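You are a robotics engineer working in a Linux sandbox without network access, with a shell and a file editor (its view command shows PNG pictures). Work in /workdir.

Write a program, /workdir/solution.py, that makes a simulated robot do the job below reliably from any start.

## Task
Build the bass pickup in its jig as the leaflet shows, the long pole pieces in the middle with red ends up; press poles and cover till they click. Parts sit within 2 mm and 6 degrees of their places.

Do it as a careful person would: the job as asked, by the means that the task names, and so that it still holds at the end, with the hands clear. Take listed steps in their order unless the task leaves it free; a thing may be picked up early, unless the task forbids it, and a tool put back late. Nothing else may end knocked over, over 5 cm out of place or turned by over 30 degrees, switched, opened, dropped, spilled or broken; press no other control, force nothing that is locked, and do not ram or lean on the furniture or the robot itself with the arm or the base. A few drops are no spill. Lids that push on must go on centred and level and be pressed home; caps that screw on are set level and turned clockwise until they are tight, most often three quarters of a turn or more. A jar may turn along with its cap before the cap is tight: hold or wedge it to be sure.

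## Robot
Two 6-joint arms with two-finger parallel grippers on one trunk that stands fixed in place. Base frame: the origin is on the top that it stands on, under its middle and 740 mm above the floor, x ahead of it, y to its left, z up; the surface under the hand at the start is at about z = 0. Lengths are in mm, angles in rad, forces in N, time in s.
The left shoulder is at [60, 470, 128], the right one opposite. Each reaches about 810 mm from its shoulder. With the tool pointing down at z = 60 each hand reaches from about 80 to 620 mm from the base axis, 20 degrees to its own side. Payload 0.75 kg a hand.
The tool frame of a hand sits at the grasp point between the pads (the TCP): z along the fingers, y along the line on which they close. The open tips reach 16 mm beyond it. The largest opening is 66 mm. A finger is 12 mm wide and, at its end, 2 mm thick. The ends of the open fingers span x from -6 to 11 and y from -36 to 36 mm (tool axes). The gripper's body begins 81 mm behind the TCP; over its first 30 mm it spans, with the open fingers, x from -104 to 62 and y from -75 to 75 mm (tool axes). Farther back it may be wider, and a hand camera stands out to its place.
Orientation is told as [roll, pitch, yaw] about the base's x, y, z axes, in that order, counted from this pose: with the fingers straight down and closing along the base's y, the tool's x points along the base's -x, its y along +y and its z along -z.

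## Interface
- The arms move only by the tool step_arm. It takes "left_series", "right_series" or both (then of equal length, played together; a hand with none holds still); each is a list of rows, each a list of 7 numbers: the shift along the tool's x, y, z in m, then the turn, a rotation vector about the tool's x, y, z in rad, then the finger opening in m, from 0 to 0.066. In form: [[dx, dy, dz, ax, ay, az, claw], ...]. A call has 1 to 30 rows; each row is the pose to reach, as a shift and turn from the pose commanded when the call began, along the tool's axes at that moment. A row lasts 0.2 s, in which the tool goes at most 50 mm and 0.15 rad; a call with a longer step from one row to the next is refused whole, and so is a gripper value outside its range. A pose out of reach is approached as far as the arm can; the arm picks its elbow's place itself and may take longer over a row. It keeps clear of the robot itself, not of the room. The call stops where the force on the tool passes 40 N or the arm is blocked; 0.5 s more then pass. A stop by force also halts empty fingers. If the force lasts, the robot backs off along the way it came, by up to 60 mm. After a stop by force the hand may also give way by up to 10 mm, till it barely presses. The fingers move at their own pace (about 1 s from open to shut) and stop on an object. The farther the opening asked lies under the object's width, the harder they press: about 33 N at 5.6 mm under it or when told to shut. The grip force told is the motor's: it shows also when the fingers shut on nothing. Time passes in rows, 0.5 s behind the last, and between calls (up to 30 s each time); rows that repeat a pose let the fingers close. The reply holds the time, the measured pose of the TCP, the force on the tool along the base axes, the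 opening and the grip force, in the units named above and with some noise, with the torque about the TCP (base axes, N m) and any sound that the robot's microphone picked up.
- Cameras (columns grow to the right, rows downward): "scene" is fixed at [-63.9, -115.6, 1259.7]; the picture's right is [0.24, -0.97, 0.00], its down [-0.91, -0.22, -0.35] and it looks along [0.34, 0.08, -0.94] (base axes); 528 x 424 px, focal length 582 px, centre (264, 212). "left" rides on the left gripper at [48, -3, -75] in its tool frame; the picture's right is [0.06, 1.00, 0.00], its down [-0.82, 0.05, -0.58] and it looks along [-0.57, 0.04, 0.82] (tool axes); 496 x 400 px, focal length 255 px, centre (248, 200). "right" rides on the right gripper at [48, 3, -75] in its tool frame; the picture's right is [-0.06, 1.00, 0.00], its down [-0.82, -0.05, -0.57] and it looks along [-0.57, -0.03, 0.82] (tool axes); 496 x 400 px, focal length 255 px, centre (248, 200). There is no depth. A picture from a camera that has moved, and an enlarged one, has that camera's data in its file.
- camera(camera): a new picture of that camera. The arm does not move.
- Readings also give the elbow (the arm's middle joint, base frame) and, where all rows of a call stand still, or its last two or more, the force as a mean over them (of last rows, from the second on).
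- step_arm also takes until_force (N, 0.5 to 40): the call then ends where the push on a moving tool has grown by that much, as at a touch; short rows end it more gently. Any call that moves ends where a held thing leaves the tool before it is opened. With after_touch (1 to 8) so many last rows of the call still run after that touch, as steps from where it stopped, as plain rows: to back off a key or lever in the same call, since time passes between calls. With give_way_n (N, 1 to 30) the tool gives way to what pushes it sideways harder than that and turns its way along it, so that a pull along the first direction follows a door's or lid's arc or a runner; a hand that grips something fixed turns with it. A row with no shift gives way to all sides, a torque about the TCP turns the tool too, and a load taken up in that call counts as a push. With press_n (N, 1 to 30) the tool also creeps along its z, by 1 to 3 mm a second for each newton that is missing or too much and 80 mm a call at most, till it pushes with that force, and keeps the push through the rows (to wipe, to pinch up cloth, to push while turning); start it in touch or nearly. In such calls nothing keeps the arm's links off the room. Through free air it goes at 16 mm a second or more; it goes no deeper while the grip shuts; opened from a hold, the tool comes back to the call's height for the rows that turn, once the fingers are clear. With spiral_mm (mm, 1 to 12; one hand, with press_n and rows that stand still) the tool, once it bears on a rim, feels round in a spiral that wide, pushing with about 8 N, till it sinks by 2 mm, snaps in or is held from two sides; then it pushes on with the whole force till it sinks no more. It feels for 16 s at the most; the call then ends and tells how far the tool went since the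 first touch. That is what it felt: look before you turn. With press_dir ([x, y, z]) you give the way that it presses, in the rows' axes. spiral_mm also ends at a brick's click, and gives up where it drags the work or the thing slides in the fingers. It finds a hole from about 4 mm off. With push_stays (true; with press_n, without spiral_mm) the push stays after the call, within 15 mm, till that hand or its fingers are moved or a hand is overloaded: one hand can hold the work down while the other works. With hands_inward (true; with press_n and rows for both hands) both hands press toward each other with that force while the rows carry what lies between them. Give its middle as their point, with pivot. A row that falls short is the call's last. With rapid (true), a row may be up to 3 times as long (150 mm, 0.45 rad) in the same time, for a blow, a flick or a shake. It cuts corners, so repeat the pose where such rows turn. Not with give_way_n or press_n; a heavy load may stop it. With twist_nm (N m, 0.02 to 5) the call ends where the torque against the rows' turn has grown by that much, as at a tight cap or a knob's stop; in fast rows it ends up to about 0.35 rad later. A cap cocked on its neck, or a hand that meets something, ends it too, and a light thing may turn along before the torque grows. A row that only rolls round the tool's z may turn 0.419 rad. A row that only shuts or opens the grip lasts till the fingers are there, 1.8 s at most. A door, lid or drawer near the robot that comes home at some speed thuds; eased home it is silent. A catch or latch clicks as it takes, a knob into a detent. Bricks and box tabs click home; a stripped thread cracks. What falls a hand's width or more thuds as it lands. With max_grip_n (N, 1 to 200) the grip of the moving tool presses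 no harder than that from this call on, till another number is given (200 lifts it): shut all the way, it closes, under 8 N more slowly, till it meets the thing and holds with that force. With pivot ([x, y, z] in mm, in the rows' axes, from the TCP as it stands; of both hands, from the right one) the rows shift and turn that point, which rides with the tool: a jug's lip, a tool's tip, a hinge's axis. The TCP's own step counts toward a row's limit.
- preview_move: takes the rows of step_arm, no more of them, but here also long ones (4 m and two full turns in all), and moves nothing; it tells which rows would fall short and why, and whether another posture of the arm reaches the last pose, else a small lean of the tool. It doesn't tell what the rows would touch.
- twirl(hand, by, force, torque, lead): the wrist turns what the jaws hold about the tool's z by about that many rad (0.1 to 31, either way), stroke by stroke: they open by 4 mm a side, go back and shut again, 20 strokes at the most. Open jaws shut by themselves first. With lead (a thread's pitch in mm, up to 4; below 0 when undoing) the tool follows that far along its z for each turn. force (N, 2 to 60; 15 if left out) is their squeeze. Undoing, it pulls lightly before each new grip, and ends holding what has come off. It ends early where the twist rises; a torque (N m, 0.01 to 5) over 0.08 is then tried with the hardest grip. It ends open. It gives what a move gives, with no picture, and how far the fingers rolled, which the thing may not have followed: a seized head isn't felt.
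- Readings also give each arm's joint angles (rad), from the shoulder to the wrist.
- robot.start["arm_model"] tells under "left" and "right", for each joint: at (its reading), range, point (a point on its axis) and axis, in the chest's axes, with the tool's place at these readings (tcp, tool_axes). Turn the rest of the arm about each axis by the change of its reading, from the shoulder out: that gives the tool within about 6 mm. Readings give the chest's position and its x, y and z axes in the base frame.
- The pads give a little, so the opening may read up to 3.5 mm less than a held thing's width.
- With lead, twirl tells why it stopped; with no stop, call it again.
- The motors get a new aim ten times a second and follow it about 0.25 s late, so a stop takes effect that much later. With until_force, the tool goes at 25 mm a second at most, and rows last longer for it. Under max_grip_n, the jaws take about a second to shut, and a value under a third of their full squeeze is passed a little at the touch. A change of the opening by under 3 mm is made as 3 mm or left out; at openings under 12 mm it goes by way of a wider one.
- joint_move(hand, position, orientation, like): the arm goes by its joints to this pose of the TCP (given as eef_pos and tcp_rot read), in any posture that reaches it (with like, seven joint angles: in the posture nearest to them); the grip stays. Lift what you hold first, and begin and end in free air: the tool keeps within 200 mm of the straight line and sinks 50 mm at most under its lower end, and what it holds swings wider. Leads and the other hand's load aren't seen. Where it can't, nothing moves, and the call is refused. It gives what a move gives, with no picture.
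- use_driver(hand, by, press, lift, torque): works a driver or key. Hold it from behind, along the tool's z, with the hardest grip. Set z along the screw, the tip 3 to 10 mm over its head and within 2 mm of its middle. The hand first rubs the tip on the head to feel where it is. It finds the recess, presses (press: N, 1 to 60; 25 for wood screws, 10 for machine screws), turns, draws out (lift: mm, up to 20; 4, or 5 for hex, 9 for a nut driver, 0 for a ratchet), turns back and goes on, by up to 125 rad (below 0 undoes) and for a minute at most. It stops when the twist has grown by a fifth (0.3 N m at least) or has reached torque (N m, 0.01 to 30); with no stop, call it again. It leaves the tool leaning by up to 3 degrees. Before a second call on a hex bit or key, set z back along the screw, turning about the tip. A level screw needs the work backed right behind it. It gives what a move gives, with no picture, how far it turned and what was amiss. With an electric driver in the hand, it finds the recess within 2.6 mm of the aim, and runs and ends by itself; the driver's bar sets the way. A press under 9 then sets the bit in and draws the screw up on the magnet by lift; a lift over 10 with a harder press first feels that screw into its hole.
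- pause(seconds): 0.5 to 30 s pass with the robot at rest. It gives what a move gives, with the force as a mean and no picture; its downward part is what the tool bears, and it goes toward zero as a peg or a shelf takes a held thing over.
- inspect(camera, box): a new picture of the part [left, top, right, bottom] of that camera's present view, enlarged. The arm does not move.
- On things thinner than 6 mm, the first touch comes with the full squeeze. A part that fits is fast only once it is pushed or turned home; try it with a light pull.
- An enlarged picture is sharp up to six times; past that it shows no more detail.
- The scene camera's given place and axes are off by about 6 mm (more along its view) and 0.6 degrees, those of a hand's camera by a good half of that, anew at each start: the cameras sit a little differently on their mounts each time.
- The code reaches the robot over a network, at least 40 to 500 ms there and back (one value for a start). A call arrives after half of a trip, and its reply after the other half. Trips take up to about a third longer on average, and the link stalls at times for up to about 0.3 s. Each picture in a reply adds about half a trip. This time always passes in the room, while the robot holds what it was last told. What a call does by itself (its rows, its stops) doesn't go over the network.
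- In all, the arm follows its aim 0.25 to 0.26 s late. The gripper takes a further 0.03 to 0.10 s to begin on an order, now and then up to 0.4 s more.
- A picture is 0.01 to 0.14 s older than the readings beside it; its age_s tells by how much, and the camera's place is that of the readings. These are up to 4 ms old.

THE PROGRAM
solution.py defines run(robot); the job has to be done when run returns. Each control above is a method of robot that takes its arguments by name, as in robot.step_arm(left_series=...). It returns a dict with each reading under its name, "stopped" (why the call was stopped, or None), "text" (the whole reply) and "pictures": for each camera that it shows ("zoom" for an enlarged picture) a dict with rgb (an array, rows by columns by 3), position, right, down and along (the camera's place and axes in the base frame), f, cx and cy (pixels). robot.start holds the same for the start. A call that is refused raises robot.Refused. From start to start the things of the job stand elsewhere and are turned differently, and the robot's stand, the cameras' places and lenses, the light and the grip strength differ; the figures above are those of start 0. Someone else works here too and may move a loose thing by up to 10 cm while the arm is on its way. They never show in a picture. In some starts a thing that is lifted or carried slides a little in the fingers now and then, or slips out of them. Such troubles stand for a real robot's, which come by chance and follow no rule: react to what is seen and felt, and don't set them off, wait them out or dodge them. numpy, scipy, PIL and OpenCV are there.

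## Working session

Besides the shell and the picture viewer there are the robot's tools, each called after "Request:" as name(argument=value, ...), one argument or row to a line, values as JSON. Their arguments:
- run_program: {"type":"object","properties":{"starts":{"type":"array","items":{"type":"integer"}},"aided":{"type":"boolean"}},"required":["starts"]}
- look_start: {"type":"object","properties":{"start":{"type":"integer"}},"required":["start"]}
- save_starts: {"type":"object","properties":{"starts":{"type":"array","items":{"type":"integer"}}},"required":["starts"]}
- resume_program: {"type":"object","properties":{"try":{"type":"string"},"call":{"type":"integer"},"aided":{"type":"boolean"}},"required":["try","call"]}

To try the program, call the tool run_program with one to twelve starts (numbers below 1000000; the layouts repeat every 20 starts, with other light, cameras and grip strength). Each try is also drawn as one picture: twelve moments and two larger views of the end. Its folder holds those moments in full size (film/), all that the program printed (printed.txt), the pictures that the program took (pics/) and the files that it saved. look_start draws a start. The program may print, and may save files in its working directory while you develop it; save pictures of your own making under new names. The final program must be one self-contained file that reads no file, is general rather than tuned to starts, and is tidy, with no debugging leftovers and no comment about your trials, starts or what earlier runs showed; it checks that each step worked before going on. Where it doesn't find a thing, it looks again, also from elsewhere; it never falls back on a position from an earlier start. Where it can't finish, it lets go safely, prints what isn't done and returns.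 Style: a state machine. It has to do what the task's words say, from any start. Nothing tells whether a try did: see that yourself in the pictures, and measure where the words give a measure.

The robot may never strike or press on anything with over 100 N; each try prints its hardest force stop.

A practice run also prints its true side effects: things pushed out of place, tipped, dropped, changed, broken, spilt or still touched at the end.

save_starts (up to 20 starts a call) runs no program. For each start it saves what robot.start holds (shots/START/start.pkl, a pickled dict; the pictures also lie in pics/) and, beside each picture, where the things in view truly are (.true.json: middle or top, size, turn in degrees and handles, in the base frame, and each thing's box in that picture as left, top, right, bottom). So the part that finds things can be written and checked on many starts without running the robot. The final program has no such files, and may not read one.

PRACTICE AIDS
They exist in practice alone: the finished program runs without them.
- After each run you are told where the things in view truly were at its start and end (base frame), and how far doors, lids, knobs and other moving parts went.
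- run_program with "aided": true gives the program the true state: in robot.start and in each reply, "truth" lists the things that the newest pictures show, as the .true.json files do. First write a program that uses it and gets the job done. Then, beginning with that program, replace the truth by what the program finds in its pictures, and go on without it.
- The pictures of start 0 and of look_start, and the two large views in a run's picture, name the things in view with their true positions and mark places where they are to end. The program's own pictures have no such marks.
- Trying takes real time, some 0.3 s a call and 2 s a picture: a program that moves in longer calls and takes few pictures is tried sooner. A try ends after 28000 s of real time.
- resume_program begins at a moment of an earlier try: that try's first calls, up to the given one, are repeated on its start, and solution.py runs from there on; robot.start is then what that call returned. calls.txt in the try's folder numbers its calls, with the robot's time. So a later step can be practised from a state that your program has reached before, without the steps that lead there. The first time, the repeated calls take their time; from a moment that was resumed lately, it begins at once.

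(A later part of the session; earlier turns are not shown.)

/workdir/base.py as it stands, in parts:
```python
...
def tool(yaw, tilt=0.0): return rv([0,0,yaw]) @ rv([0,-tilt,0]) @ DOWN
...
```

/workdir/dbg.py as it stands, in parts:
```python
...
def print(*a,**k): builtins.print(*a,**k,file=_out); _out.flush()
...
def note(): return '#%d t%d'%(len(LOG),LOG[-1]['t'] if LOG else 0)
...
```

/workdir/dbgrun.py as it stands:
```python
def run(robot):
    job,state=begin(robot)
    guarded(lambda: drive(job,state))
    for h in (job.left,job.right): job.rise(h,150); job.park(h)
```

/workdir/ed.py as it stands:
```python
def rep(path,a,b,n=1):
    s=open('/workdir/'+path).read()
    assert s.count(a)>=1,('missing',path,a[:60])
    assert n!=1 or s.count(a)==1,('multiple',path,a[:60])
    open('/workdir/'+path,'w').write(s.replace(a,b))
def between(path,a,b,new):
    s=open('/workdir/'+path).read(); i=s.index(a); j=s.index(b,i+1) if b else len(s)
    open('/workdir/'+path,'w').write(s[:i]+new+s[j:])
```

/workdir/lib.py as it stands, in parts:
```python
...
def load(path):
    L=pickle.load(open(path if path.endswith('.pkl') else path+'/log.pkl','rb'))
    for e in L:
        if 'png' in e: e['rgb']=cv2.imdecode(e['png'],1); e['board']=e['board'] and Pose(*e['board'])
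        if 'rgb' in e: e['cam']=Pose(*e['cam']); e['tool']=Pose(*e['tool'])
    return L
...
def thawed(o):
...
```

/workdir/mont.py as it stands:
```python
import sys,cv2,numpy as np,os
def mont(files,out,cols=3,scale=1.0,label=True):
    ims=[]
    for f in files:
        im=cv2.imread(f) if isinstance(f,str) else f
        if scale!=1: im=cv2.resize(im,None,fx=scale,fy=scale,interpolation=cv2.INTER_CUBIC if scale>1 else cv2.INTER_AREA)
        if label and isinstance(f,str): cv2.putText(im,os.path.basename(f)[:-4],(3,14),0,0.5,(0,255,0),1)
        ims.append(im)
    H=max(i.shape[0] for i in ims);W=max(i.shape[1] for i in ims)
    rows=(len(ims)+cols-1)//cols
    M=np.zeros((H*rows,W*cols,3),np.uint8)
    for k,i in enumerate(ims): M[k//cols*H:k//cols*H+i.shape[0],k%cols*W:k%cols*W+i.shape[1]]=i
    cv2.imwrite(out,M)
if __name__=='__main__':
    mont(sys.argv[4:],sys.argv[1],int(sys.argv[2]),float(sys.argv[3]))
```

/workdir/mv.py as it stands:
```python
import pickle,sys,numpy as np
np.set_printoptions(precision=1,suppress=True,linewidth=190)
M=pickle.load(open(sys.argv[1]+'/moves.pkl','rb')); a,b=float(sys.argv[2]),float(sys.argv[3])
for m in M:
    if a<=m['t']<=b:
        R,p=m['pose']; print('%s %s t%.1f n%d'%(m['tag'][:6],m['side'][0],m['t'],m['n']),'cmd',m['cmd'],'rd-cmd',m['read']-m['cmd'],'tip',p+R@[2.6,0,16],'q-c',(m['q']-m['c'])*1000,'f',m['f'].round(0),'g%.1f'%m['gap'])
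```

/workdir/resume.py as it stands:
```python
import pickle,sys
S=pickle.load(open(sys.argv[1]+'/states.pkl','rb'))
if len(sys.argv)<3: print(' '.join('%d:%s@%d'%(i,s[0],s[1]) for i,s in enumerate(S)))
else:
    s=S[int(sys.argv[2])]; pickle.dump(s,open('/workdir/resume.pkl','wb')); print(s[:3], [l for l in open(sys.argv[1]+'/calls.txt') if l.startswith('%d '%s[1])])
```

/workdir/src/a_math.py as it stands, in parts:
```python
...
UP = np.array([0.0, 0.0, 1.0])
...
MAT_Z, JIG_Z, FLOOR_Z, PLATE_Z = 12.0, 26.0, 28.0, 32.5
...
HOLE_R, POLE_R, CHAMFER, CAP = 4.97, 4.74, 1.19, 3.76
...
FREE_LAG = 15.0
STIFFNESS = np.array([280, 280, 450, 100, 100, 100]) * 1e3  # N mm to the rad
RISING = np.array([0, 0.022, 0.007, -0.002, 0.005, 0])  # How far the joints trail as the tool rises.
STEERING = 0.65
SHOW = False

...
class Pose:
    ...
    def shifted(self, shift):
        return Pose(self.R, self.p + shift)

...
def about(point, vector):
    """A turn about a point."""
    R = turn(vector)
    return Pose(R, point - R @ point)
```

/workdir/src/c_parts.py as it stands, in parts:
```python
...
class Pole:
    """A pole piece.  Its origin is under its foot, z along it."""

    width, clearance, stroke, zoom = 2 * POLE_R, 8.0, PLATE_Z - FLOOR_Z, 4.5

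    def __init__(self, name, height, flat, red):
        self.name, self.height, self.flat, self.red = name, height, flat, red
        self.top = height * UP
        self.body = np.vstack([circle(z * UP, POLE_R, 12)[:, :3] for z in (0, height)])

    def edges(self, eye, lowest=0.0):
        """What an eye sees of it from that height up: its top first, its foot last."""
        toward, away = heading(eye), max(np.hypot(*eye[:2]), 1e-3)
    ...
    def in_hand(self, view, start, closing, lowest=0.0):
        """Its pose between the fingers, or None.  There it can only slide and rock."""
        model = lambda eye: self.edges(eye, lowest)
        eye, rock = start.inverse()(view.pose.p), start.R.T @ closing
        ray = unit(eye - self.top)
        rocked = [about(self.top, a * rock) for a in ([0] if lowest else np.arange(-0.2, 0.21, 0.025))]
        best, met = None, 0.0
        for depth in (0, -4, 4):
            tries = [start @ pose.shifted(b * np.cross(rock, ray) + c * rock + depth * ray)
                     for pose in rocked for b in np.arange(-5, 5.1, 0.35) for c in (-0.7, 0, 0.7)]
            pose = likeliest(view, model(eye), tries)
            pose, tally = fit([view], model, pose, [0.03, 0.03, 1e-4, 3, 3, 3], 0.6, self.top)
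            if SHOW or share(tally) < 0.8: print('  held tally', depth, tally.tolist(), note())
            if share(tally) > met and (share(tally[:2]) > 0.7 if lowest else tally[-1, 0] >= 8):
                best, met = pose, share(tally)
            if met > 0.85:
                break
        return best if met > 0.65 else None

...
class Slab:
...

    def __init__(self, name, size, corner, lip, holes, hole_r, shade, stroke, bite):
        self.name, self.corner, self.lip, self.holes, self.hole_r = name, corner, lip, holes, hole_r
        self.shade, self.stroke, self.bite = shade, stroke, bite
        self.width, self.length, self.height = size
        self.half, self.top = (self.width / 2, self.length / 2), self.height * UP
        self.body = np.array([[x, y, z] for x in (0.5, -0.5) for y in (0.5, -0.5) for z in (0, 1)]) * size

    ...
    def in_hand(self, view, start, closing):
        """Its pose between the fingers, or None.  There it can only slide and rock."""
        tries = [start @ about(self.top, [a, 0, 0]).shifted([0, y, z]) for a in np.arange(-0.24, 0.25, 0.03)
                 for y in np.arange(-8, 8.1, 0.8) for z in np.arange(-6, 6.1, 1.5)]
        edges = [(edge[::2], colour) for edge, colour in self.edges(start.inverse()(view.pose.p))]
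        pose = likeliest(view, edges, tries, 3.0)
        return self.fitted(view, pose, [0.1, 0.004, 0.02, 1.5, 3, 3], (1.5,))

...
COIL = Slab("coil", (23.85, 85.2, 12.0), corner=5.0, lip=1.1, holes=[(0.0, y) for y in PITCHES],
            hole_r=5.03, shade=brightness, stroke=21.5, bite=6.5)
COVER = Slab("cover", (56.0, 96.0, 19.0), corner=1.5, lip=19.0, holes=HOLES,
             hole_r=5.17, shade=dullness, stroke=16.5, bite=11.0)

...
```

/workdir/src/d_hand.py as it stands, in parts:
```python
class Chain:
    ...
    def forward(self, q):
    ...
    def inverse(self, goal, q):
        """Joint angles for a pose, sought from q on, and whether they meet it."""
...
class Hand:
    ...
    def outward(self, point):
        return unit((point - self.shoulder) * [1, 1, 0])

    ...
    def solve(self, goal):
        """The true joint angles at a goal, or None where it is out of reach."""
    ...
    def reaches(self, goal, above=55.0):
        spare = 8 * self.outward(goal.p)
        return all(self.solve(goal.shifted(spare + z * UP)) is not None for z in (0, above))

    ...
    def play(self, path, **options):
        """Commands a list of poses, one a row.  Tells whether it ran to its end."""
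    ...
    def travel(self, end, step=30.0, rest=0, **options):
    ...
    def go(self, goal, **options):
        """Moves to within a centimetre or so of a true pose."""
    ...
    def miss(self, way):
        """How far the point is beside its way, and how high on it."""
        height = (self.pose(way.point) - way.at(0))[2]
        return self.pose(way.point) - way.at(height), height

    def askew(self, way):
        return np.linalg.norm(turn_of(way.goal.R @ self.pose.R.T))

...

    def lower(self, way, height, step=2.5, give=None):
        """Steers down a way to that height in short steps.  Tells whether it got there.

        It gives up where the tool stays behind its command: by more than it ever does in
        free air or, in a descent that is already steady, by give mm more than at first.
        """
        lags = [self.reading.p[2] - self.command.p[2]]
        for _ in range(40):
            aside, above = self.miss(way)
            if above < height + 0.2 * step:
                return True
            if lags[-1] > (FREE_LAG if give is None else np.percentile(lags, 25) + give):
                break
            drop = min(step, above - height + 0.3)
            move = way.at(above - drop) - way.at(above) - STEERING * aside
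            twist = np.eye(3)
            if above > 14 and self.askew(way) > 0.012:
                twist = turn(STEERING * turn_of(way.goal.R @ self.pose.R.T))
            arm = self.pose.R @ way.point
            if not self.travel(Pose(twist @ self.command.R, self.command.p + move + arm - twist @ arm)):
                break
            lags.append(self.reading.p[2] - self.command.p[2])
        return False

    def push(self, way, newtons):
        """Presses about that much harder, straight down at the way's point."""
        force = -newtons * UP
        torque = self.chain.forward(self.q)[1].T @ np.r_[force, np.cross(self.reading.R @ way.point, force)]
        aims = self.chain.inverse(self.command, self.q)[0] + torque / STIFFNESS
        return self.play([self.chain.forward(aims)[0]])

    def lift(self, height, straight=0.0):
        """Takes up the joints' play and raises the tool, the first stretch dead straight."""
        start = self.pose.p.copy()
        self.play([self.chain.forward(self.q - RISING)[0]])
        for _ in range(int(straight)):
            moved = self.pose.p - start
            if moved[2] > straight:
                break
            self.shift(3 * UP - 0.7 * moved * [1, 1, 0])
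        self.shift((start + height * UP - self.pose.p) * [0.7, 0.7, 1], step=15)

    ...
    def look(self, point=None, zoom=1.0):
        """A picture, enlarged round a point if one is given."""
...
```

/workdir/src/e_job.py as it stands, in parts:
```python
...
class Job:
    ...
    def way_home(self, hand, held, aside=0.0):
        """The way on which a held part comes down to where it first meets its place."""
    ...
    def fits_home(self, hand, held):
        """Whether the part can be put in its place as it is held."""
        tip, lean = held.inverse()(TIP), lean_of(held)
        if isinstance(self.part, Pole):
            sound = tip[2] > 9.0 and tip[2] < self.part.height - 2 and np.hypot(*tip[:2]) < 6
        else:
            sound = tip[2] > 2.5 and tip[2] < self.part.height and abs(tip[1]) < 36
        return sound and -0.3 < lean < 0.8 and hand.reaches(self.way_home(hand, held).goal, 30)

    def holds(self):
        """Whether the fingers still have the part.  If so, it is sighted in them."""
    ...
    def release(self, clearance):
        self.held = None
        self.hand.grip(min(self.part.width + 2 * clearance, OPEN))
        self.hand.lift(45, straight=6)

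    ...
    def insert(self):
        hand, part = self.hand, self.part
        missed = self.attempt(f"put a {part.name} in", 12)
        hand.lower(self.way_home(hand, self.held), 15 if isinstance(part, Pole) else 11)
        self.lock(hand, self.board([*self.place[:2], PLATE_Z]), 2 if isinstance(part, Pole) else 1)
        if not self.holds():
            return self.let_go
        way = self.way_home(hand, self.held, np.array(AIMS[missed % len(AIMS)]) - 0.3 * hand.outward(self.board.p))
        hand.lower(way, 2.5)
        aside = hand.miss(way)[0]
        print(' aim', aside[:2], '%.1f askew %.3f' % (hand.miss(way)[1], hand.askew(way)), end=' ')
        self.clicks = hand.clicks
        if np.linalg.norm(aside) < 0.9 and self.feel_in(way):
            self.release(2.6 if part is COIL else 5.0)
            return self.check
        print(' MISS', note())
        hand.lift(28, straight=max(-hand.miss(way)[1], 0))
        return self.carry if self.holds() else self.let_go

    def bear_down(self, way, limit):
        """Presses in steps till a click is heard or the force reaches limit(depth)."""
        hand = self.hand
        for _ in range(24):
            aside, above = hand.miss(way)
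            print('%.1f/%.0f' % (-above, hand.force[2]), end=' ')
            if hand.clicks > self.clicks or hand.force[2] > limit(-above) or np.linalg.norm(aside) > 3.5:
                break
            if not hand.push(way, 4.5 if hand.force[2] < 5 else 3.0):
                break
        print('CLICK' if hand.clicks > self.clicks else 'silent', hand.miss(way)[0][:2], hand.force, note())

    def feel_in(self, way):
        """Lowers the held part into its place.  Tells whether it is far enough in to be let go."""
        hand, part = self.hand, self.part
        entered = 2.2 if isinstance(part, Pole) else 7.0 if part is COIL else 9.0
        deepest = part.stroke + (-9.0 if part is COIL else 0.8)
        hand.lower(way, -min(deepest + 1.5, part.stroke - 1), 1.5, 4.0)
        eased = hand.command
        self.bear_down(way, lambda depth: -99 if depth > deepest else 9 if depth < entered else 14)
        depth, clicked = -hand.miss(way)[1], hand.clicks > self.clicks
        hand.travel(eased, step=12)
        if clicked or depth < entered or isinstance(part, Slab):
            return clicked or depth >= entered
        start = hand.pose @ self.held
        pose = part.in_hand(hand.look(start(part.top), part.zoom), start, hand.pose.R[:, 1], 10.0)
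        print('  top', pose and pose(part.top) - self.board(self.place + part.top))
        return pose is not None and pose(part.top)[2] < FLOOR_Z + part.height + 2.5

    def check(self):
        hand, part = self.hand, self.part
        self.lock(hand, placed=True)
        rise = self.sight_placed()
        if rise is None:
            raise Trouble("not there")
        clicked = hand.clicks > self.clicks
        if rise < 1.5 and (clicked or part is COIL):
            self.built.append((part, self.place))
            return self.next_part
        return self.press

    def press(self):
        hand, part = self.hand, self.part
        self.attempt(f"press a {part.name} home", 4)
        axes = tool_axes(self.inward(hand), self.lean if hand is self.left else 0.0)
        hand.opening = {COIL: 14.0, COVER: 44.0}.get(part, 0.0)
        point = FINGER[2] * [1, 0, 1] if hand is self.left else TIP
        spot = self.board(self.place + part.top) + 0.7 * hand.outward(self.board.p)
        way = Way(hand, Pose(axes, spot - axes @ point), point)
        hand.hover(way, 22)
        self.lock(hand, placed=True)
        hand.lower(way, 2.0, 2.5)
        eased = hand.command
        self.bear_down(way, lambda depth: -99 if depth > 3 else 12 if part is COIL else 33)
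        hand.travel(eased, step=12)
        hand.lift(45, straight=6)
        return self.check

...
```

```bash
cd /workdir && python3 - <<'P'
from ed import *
between('src/d_hand.py','    def lower(self, way, height','            drop = min(','''    def lower(self, way, height, step=2.5, firm=np.inf):
        """Steers down a way to that height in short steps.  Tells whether it got there.

        It gives up where the tool stays farther behind its command than it ever does in
        free air or, at the way's end, meets more than firm newtons.
        """
        for _ in range(40):
            aside, above = self.miss(way)
            if above < height + 0.2 * step:
                return True
            if self.reading.p[2] - self.command.p[2] > FREE_LAG or (above < 1.5 and self.force[2] > firm):
                break
''')
rep('src/d_hand.py','''            lags.append(self.reading.p[2] - self.command.p[2])
''','')
rep('src/d_hand.py','''        return False

    def push(''','''            if TRACE: print('%.1f/%.0f' % (-self.miss(way)[1], self.force[2]), end=' ')
        return False

    def push(''')
rep('src/a_math.py','SHOW = False','SHOW = TRACE = False')
rep('src/c_parts.py','''rocked = [about(self.top, a * rock) for a in ([0] if lowest else np.arange(-0.2, 0.21, 0.025))]''','''rocked = [about(self.top, a * rock) for a in np.arange(-0.2, 0.21, 0.025)]''')
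between('src/e_job.py','''        hand.lower(way, 2.5)
        aside = hand.miss(way)[0]''','    def check(self):','''        hand.lower(way, 2.5)
        aside = hand.miss(way)[0]
        print(' aim', aside[:2], '%.1f askew %.3f' % (hand.miss(way)[1], hand.askew(way)), end=' ')
        self.clicks = hand.clicks
        if np.linalg.norm(aside) < 1.5 and self.feel_in(way, 9.0 + min(missed, 4)):
            self.release(2.6 if part is COIL else 5.0)
            return self.check
        print(' MISS', note())
        hand.lift(28, straight=max(-hand.miss(way)[1], 0))
        return self.carry if self.holds() else self.let_go

    def bear_down(self, way, limit):
        """Presses in steps till a click is heard or the force reaches a limit."""
        hand = self.hand
        for _ in range(24):
            aside, above = hand.miss(way)
            print('%.1f/%.0f' % (-above, hand.force[2]), end=' ')
            if hand.clicks > self.clicks or hand.force[2] > limit or np.linalg.norm(aside) > 3.5 or above < -4:
                break
            if not hand.push(way, 4.5 if hand.force[2] < 5 else 3.0):
                break
        print('CLICK' if hand.clicks > self.clicks else 'silent', hand.miss(way)[0][:2], hand.force, note())

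    def feel_in(self, way, firm):
        """Lowers the held part into its place.  Tells whether it is far enough in to be let go."""
        hand, part = self.hand, self.part
        global TRACE; TRACE = True
        hand.lower(way, -part.entry[1], 1.5, firm)
        TRACE = False
        depth = -hand.miss(way)[1]
        print('IN %.1f' % depth, hand.miss(way)[0][:2], hand.force, 'CLICK' * (hand.clicks > self.clicks), note())
        if depth < part.entry[0] or isinstance(part, Slab):
            return depth >= part.entry[0]
        start = hand.pose @ self.held
        pose = part.in_hand(hand.look(start(part.top), part.zoom), start, hand.pose.R[:, 1], 10.0)
        print('  top', pose and (pose(part.top) - self.board(self.place + part.top), round(np.degrees(pose.tilt), 1)))
        return pose is None or pose(part.top)[2] < FLOOR_Z + part.height + 3.2

''')
rep('src/e_job.py','''        self.bear_down(way, lambda depth: -99 if depth > 3 else 12 if part is COIL else 33)
        hand.travel(eased, step=12)
        hand.lift(45, straight=6)
''','''        self.bear_down(way, 12 if part is COIL else 33)
        hand.travel(eased, step=12)
        hand.lift(45)
''')
rep('src/c_parts.py','''    width, clearance, stroke, zoom = 2 * POLE_R, 8.0, PLATE_Z - FLOOR_Z, 4.5
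''','''    width, clearance, stroke, entry, zoom = 2 * POLE_R, 8.0, PLATE_Z - FLOOR_Z, (2.2, 3.2), 4.5
''')
rep('src/c_parts.py','shade, stroke, bite):','shade, stroke, entry, bite):')
rep('src/c_parts.py','self.shade, self.stroke, self.bite = shade, stroke, bite','self.shade, self.stroke, self.entry, self.bite = shade, stroke, entry, bite')
rep('src/c_parts.py','stroke=21.5, bite','stroke=21.5, entry=(7.0, 12.5), bite')
rep('src/c_parts.py','stroke=16.5, bite','stroke=16.5, entry=(9.0, 14.5), bite')
rep('src/e_job.py','''        return sound and -0.3 < lean < 0.8 and hand.reaches(self.way_home(hand, held).goal, 30)''','''        return sound and -0.3 < lean < 0.8 and hand.reaches(self.way_home(hand, held).goal, 60)''')
rep('src/d_hand.py','''        spare = 8 * self.outward(goal.p)
        return all(self.solve(goal.shifted(spare + z * UP)) is not None for z in (0, above))''','''        out = self.outward(goal.p)
        return all(self.solve(goal.shifted((5 + 0.2 * z) * out + z * UP)) is not None for z in (0, above))''')
P
./build.sh dbg.py dbgrun.py
```

```text
(no output)
```

Request:
run_program(
  starts=[0,3],
)

```text
start 0: the program ran to its end; ended at 206 s after 216 calls; force stops 0; side effects: none; picture: runs/023_start0/film.png
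truly, at the start (base frame, mm): pickup coil middle [393.0, -140.0, 18.0], turned -3.0 degrees; pickup coil middle [486.0, -223.0, 18.0], turned -98.0 degrees; short pole piece middle [380.0, 165.0, 23.0], turned -90.0 degrees; long pole piece middle [425.0, 165.0, 25.0], turned -90.0 degrees; long pole piece middle [335.0, 165.0, 25.0], turned -90.0 degrees; short pole piece middle [380.0, 81.0, 23.0], turned -90.0 degrees; short pole piece middle [425.0, 81.0, 23.0], turned -90.0 degrees; long pole piece middle [380.0, 123.0, 25.0], turned -90.0 degrees; long pole piece middle [425.0, 123.0, 25.0], turned -90.0 degrees; short pole piece middle [335.0, 123.0, 23.0], turned -90.0 degrees; pickup cover middle [211.0, -132.0, 18.0], turned -89.0 degrees; pickup baseplate middle [345.0, -50.0, 29.0], turned -90.0 degrees; pickup project board middle [365.0, -50.0, 16.0], turned -90.0 degrees; pickup leaflet middle [636.0, -56.0, 133.0], turned -88.0 degrees; tour t-shirt middle [364.0, 436.0, 35.0], its own corners (two of the hem, then the upper outer ends) [[388.0, 376.0, 1.0], [341.0, 427.0, 1.0], [375.0, 542.0, 1.0], [403.0, 460.0, 1.0]], the middle of its top edge [386.0, 452.0, 77.0], 17% lying open
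truly, at the end (base frame, mm): pickup coil middle [393.0, -140.0, 18.0], turned -3.0 degrees; pickup coil middle [486.0, -223.0, 18.0], turned -98.0 degrees; long pole piece middle [357.0, -60.0, 42.0], turned -88.0 degrees; pickup cover middle [210.0, -132.0, 18.0], turned -89.0 degrees; tour t-shirt middle [364.0, 436.0, 35.0], its own corners (two of the hem, then the upper outer ends) [[388.0, 376.0, 1.0], [341.0, 427.0, 1.0], [375.0, 542.0, 1.0], [403.0, 460.0, 1.0]], the middle of its top edge [386.0, 452.0, 77.0], 17% lying open; orange patch plug middle [292.0, -489.0, 7.0], turned 172.0 degrees; red patch plug middle [253.0, -489.0, 7.0], turned 8.0 degrees; orange patch plug middle [328.0, -489.0, 7.0], turned 11.0 degrees; red patch plug middle [217.0, -489.0, 7.0], turned 155.0 degrees; pickup baseplate middle [345.0, -50.0, 29.0], turned -90.0 degrees; orange patch lead middle [310.0, -600.0, 3.0]; red patch lead middle [235.0, -600.0, 3.0]; pickup project board middle [365.0, -50.0, 16.0], turned -90.0 degrees

start 3: the program ran to its end; ended at 297 s after 271 calls; force stops 0; side effects: none; picture: runs/023_start3/film.png
truly, at the start (base frame, mm): pickup coil middle [424.0, -179.0, 18.0], turned -121.0 degrees; pickup coil middle [429.0, -33.0, 18.0], turned 65.0 degrees; short pole piece middle [380.0, 165.0, 23.0], turned -90.0 degrees; long pole piece middle [425.0, 165.0, 25.0], turned -90.0 degrees; long pole piece middle [335.0, 165.0, 25.0], turned -90.0 degrees; short pole piece middle [380.0, 81.0, 23.0], turned -90.0 degrees; short pole piece middle [425.0, 81.0, 23.0], turned -90.0 degrees; long pole piece middle [380.0, 123.0, 25.0], turned -90.0 degrees; long pole piece middle [425.0, 123.0, 25.0], turned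 -90.0 degrees; short pole piece middle [335.0, 123.0, 23.0], turned -90.0 degrees; pickup cover middle [214.0, -196.0, 20.0], turned -143.0 degrees; pickup baseplate middle [345.0, -50.0, 29.0], turned -90.0 degrees; pickup project board middle [365.0, -50.0, 16.0], turned -90.0 degrees; tour t-shirt middle [364.0, 436.0, 35.0], its own corners (two of the hem, then the upper outer ends) [[388.0, 376.0, 1.0], [341.0, 427.0, 1.0], [375.0, 542.0, 1.0], [403.0, 460.0, 1.0]], the middle of its top edge [386.0, 452.0, 77.0], 17% lying open; pickup leaflet middle [625.0, -38.0, 133.0], turned -88.0 degrees; orange patch plug middle [328.0, -489.0, 7.0], turned 11.0 degrees
truly, at the end (base frame, mm): pickup coil middle [424.0, -179.0, 18.0], turned -121.0 degrees; pickup coil middle [429.0, -33.0, 18.0], turned 65.0 degrees; short pole piece middle [380.0, 165.0, 23.0], turned -90.0 degrees; long pole piece middle [425.0, 165.0, 25.0], turned -90.0 degrees; long pole piece middle [332.0, -59.0, 42.0], turned -121.0 degrees; short pole piece middle [380.0, 81.0, 23.0], turned -90.0 degrees; short pole piece middle [425.0, 81.0, 23.0], turned -90.0 degrees; long pole piece middle [357.0, -59.0, 41.0], turned -91.0 degrees; long pole piece middle [425.0, 123.0, 25.0], turned -90.0 degrees; short pole piece middle [335.0, 123.0, 23.0], turned -90.0 degrees; pickup cover middle [214.0, -196.0, 20.0], turned -143.0 degrees; tour t-shirt middle [364.0, 436.0, 35.0], its own corners (two of the hem, then the upper outer ends) [[388.0, 376.0, 1.0], [341.0, 427.0, 1.0], [375.0, 542.0, 1.0], [403.0, 460.0, 1.0]], the middle of its top edge [386.0, 452.0, 77.0], 17% lying open; orange patch plug middle [292.0, -489.0, 7.0], turned 172.0 degrees; red patch plug middle [253.0, -489.0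, 7.0], turned 8.0 degrees; orange patch plug middle [328.0, -489.0, 7.0], turned 11.0 degrees; pickup baseplate middle [345.0, -50.0, 29.0], turned -90.0 degrees
```

```bash
cd /workdir; for s in 0 3; do echo == $s; cut -c1-210 runs/023_start$s/dbg.txt; done
```

```text
== 0
PART 0 long pole #12 t32
 hold left cost 7.2 lean 0.46 [ 0.   0.  13.5] at [ 35.03 173.    12.08] tilt 0.1
 grasp [-0.6   1.04  0.  ] -1.0 #15 t46
 hover [ 2.3  -1.91  0.  ] 26.8 askew 0.026 #18 t69
 aim [0.63 0.55] 1.9 askew 0.002 -0.8/0 0.2/0 -0.0/-0 0.3/0 2.4/0 2.7/0 2.8/1 2.9/1 IN 2.9 [-0.24 -0.31] [  8.9 -11.8   0.9]  #20 t72
  top (array([-0.46, -0.28,  1.81]), 0.4)
 placed [-0.27  0.38  1.23] tilt 0.4 #23 t95
-1.2/1 -0.8/-2 -0.3/7 -0.3/9 -0.1/7 0.2/10 0.6/15 0.7/14 1.1/16 silent [-3.01  2.99] [-2.9  7.1 15.8] #24 t101
 placed [0.1  0.21 1.48] tilt 0.2 #26 t121
-2.2/-1 -0.4/3 -0.2/6 -0.3/7 -0.0/8 0.4/7 0.5/10 0.8/16 0.9/16 0.9/21 silent [-3.01  2.01] [  6.6 -10.6  21.1] #27 t126
 placed [0.03 0.38 1.26] tilt 0.6 #29 t148
-0.7/0 -0.5/4 -0.3/4 0.2/5 0.1/8 0.5/10 silent [-2.32  2.72] [-0.3 -0.3 10.1] #30 t152
 placed [0.13 0.06 1.16] tilt 0.3 #32 t170
-1.9/0 -0.6/1 -0.4/6 -0.5/2 -0.3/8 0.3/11 0.3/14 0.5/15 0.6/18 0.7/20 0.7/20 silent [0.03 3.99] [-1.9  4.9 19.8] #33 t175
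 placed [-0.03 -0.09  0.66] tilt 0.3 #35 t199
TROUBLE too many tries to press a long pole home ['press'] #35 t199
== 3
PART 0 long pole #12 t36
 hold left cost 6.8 lean 0.44 [ 0.   0.  13.5] at [ 35.1  172.92  12.07] tilt 0.1
 grasp [-0.07  0.55  0.  ] -0.4 #15 t53
 hover [ 0.91 -1.1   0.  ] 17.2 askew 0.021 #18 t81
 aim [0.09 0.34] 2.1 askew 0.002 -2.4/-0 0.4/-2 0.4/-0 0.5/0 0.3/1 0.4/0 1.9/2 3.7/1 IN 3.7 [-0.08  0.14] [  9.2 -15.9   1.3]  #20 t84
  top (array([-0.11,  0.11,  0.88]), 0.5)
 placed [-0.04  0.74  1.12] tilt 0.3 #23 t110
-2.0/1 -0.7/4 -0.6/6 0.3/6 CLICK [-0.7   1.42] [  9.  -13.8   6.4] #24 t116
 placed [-0.08  0.61  0.33] tilt 0.5 #26 t136
PART 1 long pole #26 t136
 hold left cost 6.9 lean 0.44 [ 0.   0.  13.5] at [ -9.69 214.67  12.06] tilt 0.1
 grasp [-0.62 -0.29  0.  ] -0.3 #29 t152
 hover [-0.47 -1.62  0.  ] 25.2 askew 0.024 #32 t178
 aim [-0.06  0.77] 2.6 askew 0.008 -2.9/0 -1.7/-0 -1.9/-0 -0.3/-1 -0.4/0 -0.9/1 -0.2/1 0.8/1 3.3/0 IN 3.3 [-0.45  0.18] [  7.9 -13.5   0.5]  #34 t182
  top (array([-0.75,  0.02,  1.09]), 1.2)
 placed [-0.03  0.92  1.63] tilt 0.5 #37 t207
-2.3/-0 -1.3/3 -1.1/4 -0.5/8 -0.1/10 0.0/8 silent [-3.55  2.71] [-2.7  4.4  8.4] #38 t213
 placed [0.32 0.5  1.75] tilt 0.5 #40 t229
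-1.5/-0 -1.3/-1 -1.0/5 -0.7/2 silent [-3.17  2.35] [-0.7  1.8  2.3] #41 t236
 placed [0.25 0.57 1.65] tilt 0.6 #43 t249
-2.0/-0 -1.5/-0 -1.4/3 -1.1/4 -0.2/7 silent [-2.76  2.53] [ 3.7 -5.5  7.1] #44 t257
 placed [0.25 0.3  1.81] tilt 0.7 #46 t270
-2.1/-0 -1.3/-2 -1.3/3 -1.3/4 -0.7/6 -0.2/12 silent [-2.66  2.34] [  8.  -12.2  12.4] #47 t276
 placed [0.27 0.76 2.1 ] tilt 0.6 #49 t290
TROUBLE too many tries to press a long pole home ['press'] #49 t290
```

```bash
cd /workdir && python3 mv.py runs/023_start0 103 114 | cut -c7-; echo;  python3 mv.py runs/023_start0 177 192 | cut -c7-; echo; python3 mv.py runs/023_start3 216 225| cut -c7-
```

```text
l t103.6 n1 cmd [357.9 -67.1 107.4] rd-cmd [  0.3   2.2 -18.7] tip [362.1 -73.1  75. ] q-c [ -0.6  34.2 -10.   -8.7  15.5  10. ] f [ 12. -18.   0.] g0.0
l t104.5 n1 cmd [358.  -66.6 104.9] rd-cmd [  0.3   1.9 -17.6] tip [362.3 -73.   73.7] q-c [ -0.6  33.4 -11.6  -7.8  16.2  10.1] f [ 12. -18.   2.] g0.0
l t105.4 n1 cmd [357.9 -66.1 102.4] rd-cmd [ -0.5   2.5 -19.7] tip [361.4 -71.9  69. ] q-c [  1.   33.2  -5.2 -11.3  12.5  12.2] f [ 13. -18.   0.] g0.0
l t106.3 n1 cmd [357.8 -66.   99.9] rd-cmd [ -0.5   2.7 -18.9] tip [361.3 -71.6  67.3] q-c [ 0.3 31.3 -3.9 -9.4 11.8  9.9] f [ 11. -18.   1.] g0.0
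l t107.2 n1 cmd [357.5 -65.9  97.4] rd-cmd [ -0.3   2.2 -17.2] tip [361.3 -72.   66.5] q-c [ 0.3 31.1 -8.7 -9.2 14.8  7.2] f [ 11. -17.   1.] g0.0
l t108.1 n1 cmd [357.2 -65.4  94.9] rd-cmd [ -0.8   3.  -18.6] tip [360.5 -70.7  62.6] q-c [ 0.1 30.2 -2.8 -8.7 12.3  7.6] f [ 12. -16.   0.] g0.0
l t109.0 n1 cmd [356.9 -65.5  92.4] rd-cmd [ -0.1   2.7 -16.2] tip [361.  -71.2  62.5] q-c [-0.4 27.6 -5.1 -9.4 12.2  8.7] f [ 11. -16.   0.] g0.0
l t109.9 n1 cmd [356.2 -65.3  89.9] rd-cmd [  0.5   2.9 -16.3] tip [360.9 -70.8  59.9] q-c [ -1.1  29.   -7.5 -10.5  13.9   9.8] f [ 11. -16.  -0.] g0.0
l t110.8 n1 cmd [355.4 -65.1  87.9] rd-cmd [  0.6   3.3 -16.8] tip [360.2 -70.2  57.4] q-c [-2.2 29.6 -7.  -8.6 15.1  7.6] f [ 10. -16.   1.] g0.0
l t111.7 n1 cmd [354.6 -63.4  80.3] rd-cmd [ 0.3  2.2 -9.6] tip [359.  -69.6  57. ] q-c [-2.1 18.4 -7.3 -4.1 13.9 -0.6] f [ 1. -1. -2.] g0.0
l t112.6 n1 cmd [353.6 -61.7  72.8] rd-cmd [ 1.2  0.7 -2.6] tip [359.  -69.4  56.5] q-c [-1.3  7.9 -8.3 -4.9  8.3  1.2] f [ 10. -13.   7.] g0.0
l t113.5 n1 cmd [353.  -60.4  67.7] rd-cmd [ 1.3 -1.   2.5] tip [358.5 -69.9  56.5] q-c [-1.3  1.  -9.   0.9  4.   1.9] f [  9. -14.   9.] g0.0

l t177.7 n1 cmd [359.5 -67.  109.3] rd-cmd [ -0.3   2.1 -19.7] tip [362.9 -72.5  76. ] q-c [  1.7  38.7 -16.8 -14.8  23.9  13. ] f [  9. -14.  -1.] g0.0
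l t178.7 n1 cmd [359.3 -67.  106.8] rd-cmd [ -0.8   1.2 -19.2] tip [362.2 -73.6  74.1] q-c [  1.2  37.6 -14.6  -7.   18.8   8.6] f [ 12. -19.   1.] g0.0
l t179.6 n1 cmd [359.3 -66.2 104.3] rd-cmd [ -1.1   1.1 -19.6] tip [362.  -72.9  71.2] q-c [  2.   37.7 -13.3  -8.1  16.8  11.4] f [ 12. -18.   1.] g0.0
l t180.5 n1 cmd [359.  -65.6 101.8] rd-cmd [ -1.4   1.1 -19.8] tip [361.4 -72.3  68.5] q-c [  2.1  38.8 -14.9  -7.1  19.2  11.2] f [ 13. -19.   2.] g0.0
l t181.4 n1 cmd [358.9 -65.1  99.3] rd-cmd [ -1.1   0.5 -18.7] tip [361.7 -72.4  67.1] q-c [  2.3  38.4 -17.1  -7.6  18.   12.1] f [ 11. -18.   0.] g0.0
l t182.3 n1 cmd [358.4 -64.4  96.8] rd-cmd [ -1.4   1.  -20.1] tip [360.9 -71.2  63.1] q-c [  2.2  38.9 -13.7  -7.4  16.4  11.2] f [ 12. -17.   1.] g0.0
l t183.2 n1 cmd [357.9 -64.2  94.3] rd-cmd [ -1.5   2.1 -21.9] tip [360.2 -69.9  58.8] q-c [ 1.  39.5 -9.4 -5.8 16.   9.2] f [ 13. -19.  -1.] g0.0
l t184.2 n1 cmd [357.6 -64.7  93.4] rd-cmd [ -1.3   2.6 -20.7] tip [360.2 -69.9  59.1] q-c [ 0.7 36.6 -8.4 -7.5 16.8  9.3] f [ 5. -6. -2.] g0.0
l t185.1 n1 cmd [357.3 -65.1  92.3] rd-cmd [ -1.    2.6 -19.4] tip [360.2 -70.4  59.3] q-c [ 0.  33.7 -7.  -6.3 15.4  8.5] f [ 12. -17.   0.] g0.0
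l t186.0 n1 cmd [357.  -65.3  90.9] rd-cmd [ -0.3   2.3 -17.7] tip [360.7 -70.9  59.7] q-c [-0.8 32.  -8.4 -5.6 14.3  8.1] f [ 12. -15.   0.] g0.0
l t186.9 n1 cmd [356.4 -65.1  89.2] rd-cmd [  0.2   2.9 -17.5] tip [360.6 -70.1  58.1] q-c [ -1.9  32.2 -10.   -6.8  17.5   8. ] f [  8. -11.   0.] g0.0
l t187.8 n1 cmd [355.6 -63.4  81.5] rd-cmd [  0.7   0.9 -11.1] tip [360.3 -70.4  56.8] q-c [ -1.7  23.2 -10.   -2.1   9.    3.8] f [ 5. -7.  1.] g0.0
l t188.7 n1 cmd [354.7 -61.7  74. ] rd-cmd [ 1.4 -0.4 -3.8] tip [360.1 -70.   56.7] q-c [ -1.9  11.8 -10.1   0.3   4.   -1.6] f [ 11. -15.   6.] g0.0
l t189.6 n1 cmd [354.  -60.4  68.9] rd-cmd [ 1.3 -0.6  1.4] tip [359.2 -68.9  56.7] q-c [ -1.2   6.1 -16.8  -2.7  14.3   3.9] f [-5.  8.  2.] g0.0
l t190.5 n1 cmd [353.  -58.5  61.4] rd-cmd [ 2.5 -2.6  8.7] tip [359.4 -69.   56.5] q-c [ -1.1  -4.7 -17.4  -1.1   6.4   3.7] f [ 4. -6.  8.] g0.0
l t191.4 n1 cmd [352.4 -57.2  56.5] rd-cmd [ 3.7 -3.5 13.1] tip [360.  -68.5  56. ] q-c [ -1.5 -10.4 -20.   -3.    4.4   4.9] f [ 4. -4. 11.] g0.0

l t216.1 n1 cmd [331.3 -70.8 103.4] rd-cmd [ -0.    2.8 -21.6] tip [335.  -62.4  64.3] q-c [-0.6 36.4 -4.1 -8.5 11.6  3.1] f [ 13. -20.   0.] g0.0
l t217.2 n1 cmd [330.3 -70.9 100.9] rd-cmd [ -0.    2.4 -20.1] tip [334.1 -63.   63.3] q-c [-0.1 35.  -6.1 -9.2 12.2  3.9] f [ 12. -20.  -0.] g0.0
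l t218.3 n1 cmd [329.8 -70.6  98.4] rd-cmd [ -0.    1.9 -19.1] tip [333.7 -63.2  61.8] q-c [  0.9  35.   -9.1 -11.4  12.8   6.8] f [ 12. -18.   0.] g0.0
l t219.3 n1 cmd [329.4 -69.9  95.9] rd-cmd [ -0.1   2.1 -19.8] tip [333.1 -62.3  58.6] q-c [ 0.4 36.1 -9.  -9.9 13.8  5.2] f [ 11. -20.  -1.] g0.0
l t220.4 n1 cmd [329.3 -69.8  95.1] rd-cmd [ -0.1   2.  -19.2] tip [333.1 -62.3  58.4] q-c [  0.7  34.2  -6.9 -10.5  10.8   6. ] f [ 11. -20.  -0.] g0.0
l t221.4 n1 cmd [328.5 -68.1  87.5] rd-cmd [ -0.8   0.8 -12.7] tip [331.4 -61.9  57.3] q-c [ 0.6 23.8 -5.9 -1.6  8.   5.2] f [ 11. -18.   3.] g0.0
l t222.5 n1 cmd [327.7 -66.3  80.1] rd-cmd [-0.8 -0.8 -5.5] tip [330.6 -61.7  57.2] q-c [ 1.  14.2 -9.5  1.4  7.6 -1.7] f [  5. -10.   4.] g0.0
l t223.5 n1 cmd [326.8 -64.5  72.7] rd-cmd [-0.5 -1.8  1.3] tip [329.9 -60.9  56.6] q-c [ 0.9  1.8 -6.3  4.8  1.1 -1.9] f [  9. -16.   8.] g0.0
l t224.5 n1 cmd [326.2 -63.2  67.8] rd-cmd [ 0.2 -2.6  5.8] tip [330.1 -60.3  56.1] q-c [ 2.3 -5.2 -7.2 -1.6 -1.6  3.5] f [  8. -11.  10.] g0.0
```

```bash
cd /workdir && cat > t7.py <<'P'
from lib import *
import sys,plot
for d in sys.argv[1:]:
    S=thawed(pickle.load(open(d+'/states.pkl','rb'))[0][3]); M=pickle.load(open(d+'/moves.pkl','rb'))
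    for side in ('left','right'):
        ch=S[side].chain; X=[];T=[]
        for m in M:
            if m['side']==side:
                P,J=ch.forward(m['q']); T.append(J.T@np.r_[m['f'],1000*m['m']]/1000); X.append((m['q']-m['c'])*1000)
        X=np.array(X);T=np.array(T)
        if len(X)<30: continue
        print(d,side,len(X))
        for j in range(6):
            a,b=np.polyfit(X[:,j],T[:,j],1); print('  j%d K %.0f bias %.2f res %.2f  q-c %s  tau %s'%(j,a*1000,b,np.std(T[:,j]-a*X[:,j]-b),np.percentile(X[:,j],[1,10,50,90,99]).round(),np.percentile(T[:,j],[1,10,50,90,99]).round(1)))
P
python3 t7.py runs/023_start0 runs/023_start3 runs/022_start10; cat plot.py | head -30
```

```text
import numpy as np,cv2
COL=[(255,0,0),(0,0,255),(0,160,0),(0,160,200),(200,0,200),(0,0,0)]
def panel(series,title='',W=480,H=260,line=True):
    im=np.full((H,W,3),255,np.uint8)
    S=[(np.arange(len(s)),np.asarray(s,float)) if not isinstance(s,tuple) else (np.asarray(s[0],float),np.asarray(s[1],float)) for s in series]
    x0=min(np.nanmin(s[0]) for s in S);x1=max(np.nanmax(s[0]) for s in S);y0=min(np.nanmin(s[1]) for s in S);y1=max(np.nanmax(s[1]) for s in S)
    X=lambda x:int(55+(x-x0)/(x1-x0+1e-12)*(W-65)); Y=lambda y:int(H-20-(y-y0)/(y1-y0+1e-12)*(H-40))
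    for y in np.linspace(y0,y1,5): cv2.line(im,(55,Y(y)),(W-10,Y(y)),(225,)*3); cv2.putText(im,f'{y:.4g}',(0,Y(y)+4),0,0.38,(0,0,0),1)
    for x in np.linspace(x0,x1,5): cv2.line(im,(X(x),20),(X(x),H-20),(225,)*3); cv2.putText(im,f'{x:.4g}',(X(x)-20,H-5),0,0.38,(0,0,0),1)
    for k,(x,y) in enumerate(S):
        P=[(X(a),Y(b)) for a,b in zip(x,y) if np.isfinite(b)]
        for p in P: cv2.circle(im,p,2,COL[k%6],-1)
        if line: cv2.polylines(im,[np.array(P)],False,COL[k%6])
    cv2.putText(im,title,(60,13),0,0.45,(0,0,0),1); return im
def save(panels,cols=3,out='tmp/m.png'):
    from mont import mont; mont(panels,out,cols)Traceback (most recent call last):
  File "/workdir/t7.py", line 6, in <module>
    ch=S[side].chain; X=[];T=[]
       ~^^^^^^
TypeError: 'Job' object is not subscriptable
```

```bash
cd /workdir && sed -i 's/S\[side\]\.chain/getattr(S,side).chain/' t7.py && python3 t7.py runs/023_start0 runs/023_start3 runs/022_start10
```

```text
runs/023_start0 left 171
  j0 K 104 bias -0.48 res 0.65  q-c [-5. -3. -1.  2.  3.]  tau [-1.7 -1.4 -0.6  0.3  1.3]
  j1 K 92 bias -3.19 res 2.59  q-c [-36. -12.  27.  41.  47.]  tau [-12.2  -5.2  -1.    3.    3.8]
  j2 K 237 bias -0.74 res 2.43  q-c [-31. -20. -11.   5.  12.]  tau [-8.8 -5.8 -4.3  2.6  5.5]
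  j3 K 22 bias 0.21 res 0.22  q-c [-13. -11.  -5.   1.   8.]  tau [-0.4 -0.2  0.1  0.4  0.8]
  j4 K -131 bias -0.06 res 1.96  q-c [-1.  5. 14. 24. 33.]  tau [-4.8 -4.1 -2.7  0.5  4.5]
  j5 K -1 bias 0.00 res 0.03  q-c [-5. -1.  4. 10. 13.]  tau [-0.1 -0.  -0.   0.   0.1]
runs/023_start3 left 212
  j0 K 68 bias -0.53 res 0.56  q-c [-4. -2.  1.  4.  7.]  tau [-1.5 -1.2 -0.5  0.2  1.3]
  j1 K 47 bias -1.34 res 2.28  q-c [-17. -11.  23.  40.  46.]  tau [-5.6 -3.  -0.9  3.6  4.5]
  j2 K 331 bias -0.40 res 1.99  q-c [-21. -15.  -8.   9.  16.]  tau [-7.  -5.6 -3.7  3.2  6.2]
  j3 K -11 bias -0.02 res 0.19  q-c [-14. -11.  -6.   0.   5.]  tau [-0.4 -0.3  0.1  0.3  0.4]
  j4 K -160 bias 0.52 res 2.02  q-c [-1.  4. 15. 21. 25.]  tau [-5.2 -4.1 -2.1  1.1  4.8]
  j5 K -3 bias 0.00 res 0.03  q-c [-6. -2.  5. 11. 15.]  tau [-0.1 -0.1 -0.   0.   0.1]
runs/022_start10 left 410
  j0 K -5 bias -0.46 res 0.75  q-c [-35. -13.  -3.   0.   2.]  tau [-1.9 -1.4 -0.5  0.5  1.5]
  j1 K 7 bias -0.36 res 2.45  q-c [-363.  -43.    9.   32.   42.]  tau [-7.1 -2.9 -0.9  3.7  4.3]
  j2 K -5 bias -1.87 res 3.60  q-c [-17. -10.   8.  39. 700.]  tau [-8.1 -6.1 -2.8  3.6  6. ]
  j3 K -0 bias 0.07 res 0.25  q-c [-17.  -8.   4.  40.  81.]  tau [-0.5 -0.3  0.1  0.3  0.6]
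  j4 K 7 bias -1.27 res 2.68  q-c [-418.  -60.   -2.   18.   25.]  tau [-6.3 -5.  -1.4  2.4  5.3]
  j5 K -0 bias -0.02 res 0.04  q-c [-78. -34.  -2.   8.  18.]  tau [-0.1 -0.1 -0.   0.   0.1]
```

```bash
cd /workdir && python3 - <<'P'
from ed import *
between('src/d_hand.py','    def push(self','    def lift(self','''    def push(self, point, posture, newtons):
        """Presses about that much harder, straight down at a point of the tool.

        The shoulder does the work; the other joints are kept to the posture, so that
        the point doesn't skate.
        """
        force = -newtons * UP
        torque = self.chain.forward(self.q)[1].T @ np.r_[force, np.cross(self.reading.R @ point, force)]
        aims = self.chain.inverse(self.command, self.q)[0] + torque / STIFFNESS
        shoulder = max(aims[1], self.q[1] + SHOULDER_PLAY)
        aims += STEERING * (posture - self.q)
        aims[1] = shoulder
        return self.play([self.chain.forward(aims)[0]])

''')
rep('src/a_math.py','STEERING =','SHOULDER_PLAY = 0.012\nSTEERING =')
rep('src/e_job.py','''        hand = self.hand
        for _ in range(24):''','''        hand, posture = self.hand, self.hand.q.copy()
        for _ in range(24):''')
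rep('src/e_job.py','hand.push(way, 4.5 if hand.force[2] < 5 else 3.0)','hand.push(way.point, posture, 3.0)')
rep('src/e_job.py',"print('%.1f/%.0f' % (-above, hand.force[2]), end=' ')","print('%.1f/%.0f(%.1f,%.1f)' % (-above, hand.force[2], *aside[:2]), end=' ')")
rep('src/e_job.py',"self.board(self.place + part.top) + 0.7 * hand.outward(self.board.p)","self.board(self.place + part.top)")
P
./build.sh dbg.py dbgrun.py; python3 resume.py runs/023_start3; head -5 runs/023_start3/calls.txt
```

```text
0:locate@0 1:next_part@26 2:find@26 3:find_pole@26 4:choose_hold@29 5:take@29 6:carry@60 7:insert@67 8:check@94 9:press@96 10:check@119 11:next_part@121 12:find@121 13:find_pole@121 14:choose_hold@124 15:take@124 16:carry@151 17:insert@158 18:check@184 19:press@186 20:check@206 21:press@208 22:check@226 23:press@228 24:check@246 25:press@248 26:check@266 27:press@268
1 1.9 s step_arm
2 4.6 s step_arm
3 5.0 s inspect
4 7.5 s step_arm
5 7.8 s camera
```

```bash
cd /workdir && python3 resume.py runs/023_start3 19
```

```text
('press', 186, 207.1) ['186 207.9 s inspect\n']
```

Request:
resume_program(
  try="023_start3",
  call=186,
)

```text
start 3: the program ran to its end; ended at 1020 s after 771 calls; force stops 0; side effects: none; picture: runs/024_start3/film.png
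truly, at the start (base frame, mm): pickup coil middle [424.0, -179.0, 18.0], turned -121.0 degrees; pickup coil middle [429.0, -33.0, 18.0], turned 65.0 degrees; short pole piece middle [380.0, 165.0, 23.0], turned -90.0 degrees; long pole piece middle [425.0, 165.0, 25.0], turned -90.0 degrees; long pole piece middle [335.0, 165.0, 25.0], turned -90.0 degrees; short pole piece middle [380.0, 81.0, 23.0], turned -90.0 degrees; short pole piece middle [425.0, 81.0, 23.0], turned -90.0 degrees; long pole piece middle [380.0, 123.0, 25.0], turned -90.0 degrees; long pole piece middle [425.0, 123.0, 25.0], turned -90.0 degrees; short pole piece middle [335.0, 123.0, 23.0], turned -90.0 degrees; pickup cover middle [214.0, -196.0, 20.0], turned -143.0 degrees; pickup baseplate middle [345.0, -50.0, 29.0], turned -90.0 degrees; pickup project board middle [365.0, -50.0, 16.0], turned -90.0 degrees; tour t-shirt middle [364.0, 436.0, 35.0], its own corners (two of the hem, then the upper outer ends) [[388.0, 376.0, 1.0], [341.0, 427.0, 1.0], [375.0, 542.0, 1.0], [403.0, 460.0, 1.0]], the middle of its top edge [386.0, 452.0, 77.0], 17% lying open; pickup leaflet middle [625.0, -38.0, 133.0], turned -88.0 degrees; orange patch plug middle [328.0, -489.0, 7.0], turned 11.0 degrees
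truly, at the end (base frame, mm): pickup coil middle [424.0, -179.0, 18.0], turned -121.0 degrees; pickup coil middle [429.0, -33.0, 18.0], turned 65.0 degrees; short pole piece middle [358.0, -79.0, 39.0], turned -89.0 degrees; long pole piece middle [333.0, -41.0, 41.0], turned -89.0 degrees; long pole piece middle [333.0, -60.0, 41.0], turned -113.0 degrees; short pole piece middle [358.0, -22.0, 39.0], turned -92.0 degrees; short pole piece middle [333.0, -22.0, 39.0], turned -91.0 degrees; long pole piece middle [358.0, -60.0, 41.0], turned -91.0 degrees; long pole piece middle [358.0, -41.0, 41.0], turned -90.0 degrees; short pole piece middle [333.0, -79.0, 39.0], turned -104.0 degrees; pickup cover middle [214.0, -196.0, 20.0], turned -143.0 degrees; tour t-shirt middle [364.0, 436.0, 35.0], its own corners (two of the hem, then the upper outer ends) [[388.0, 376.0, 1.0], [341.0, 427.0, 1.0], [375.0, 542.0, 1.0], [403.0, 460.0, 1.0]], the middle of its top edge [386.0, 452.0, 77.0], 17% lying open; orange patch plug middle [292.0, -489.0, 7.0], turned 172.0 degrees; red patch plug middle [253.0, -489.0, 7.0], turned 8.0 degrees; orange patch plug middle [328.0, -489.0, 7.0], turned 11.0 degrees; pickup baseplate middle [346.0, -51.0, 29.0], turned -90.0 degrees
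CRASH
```

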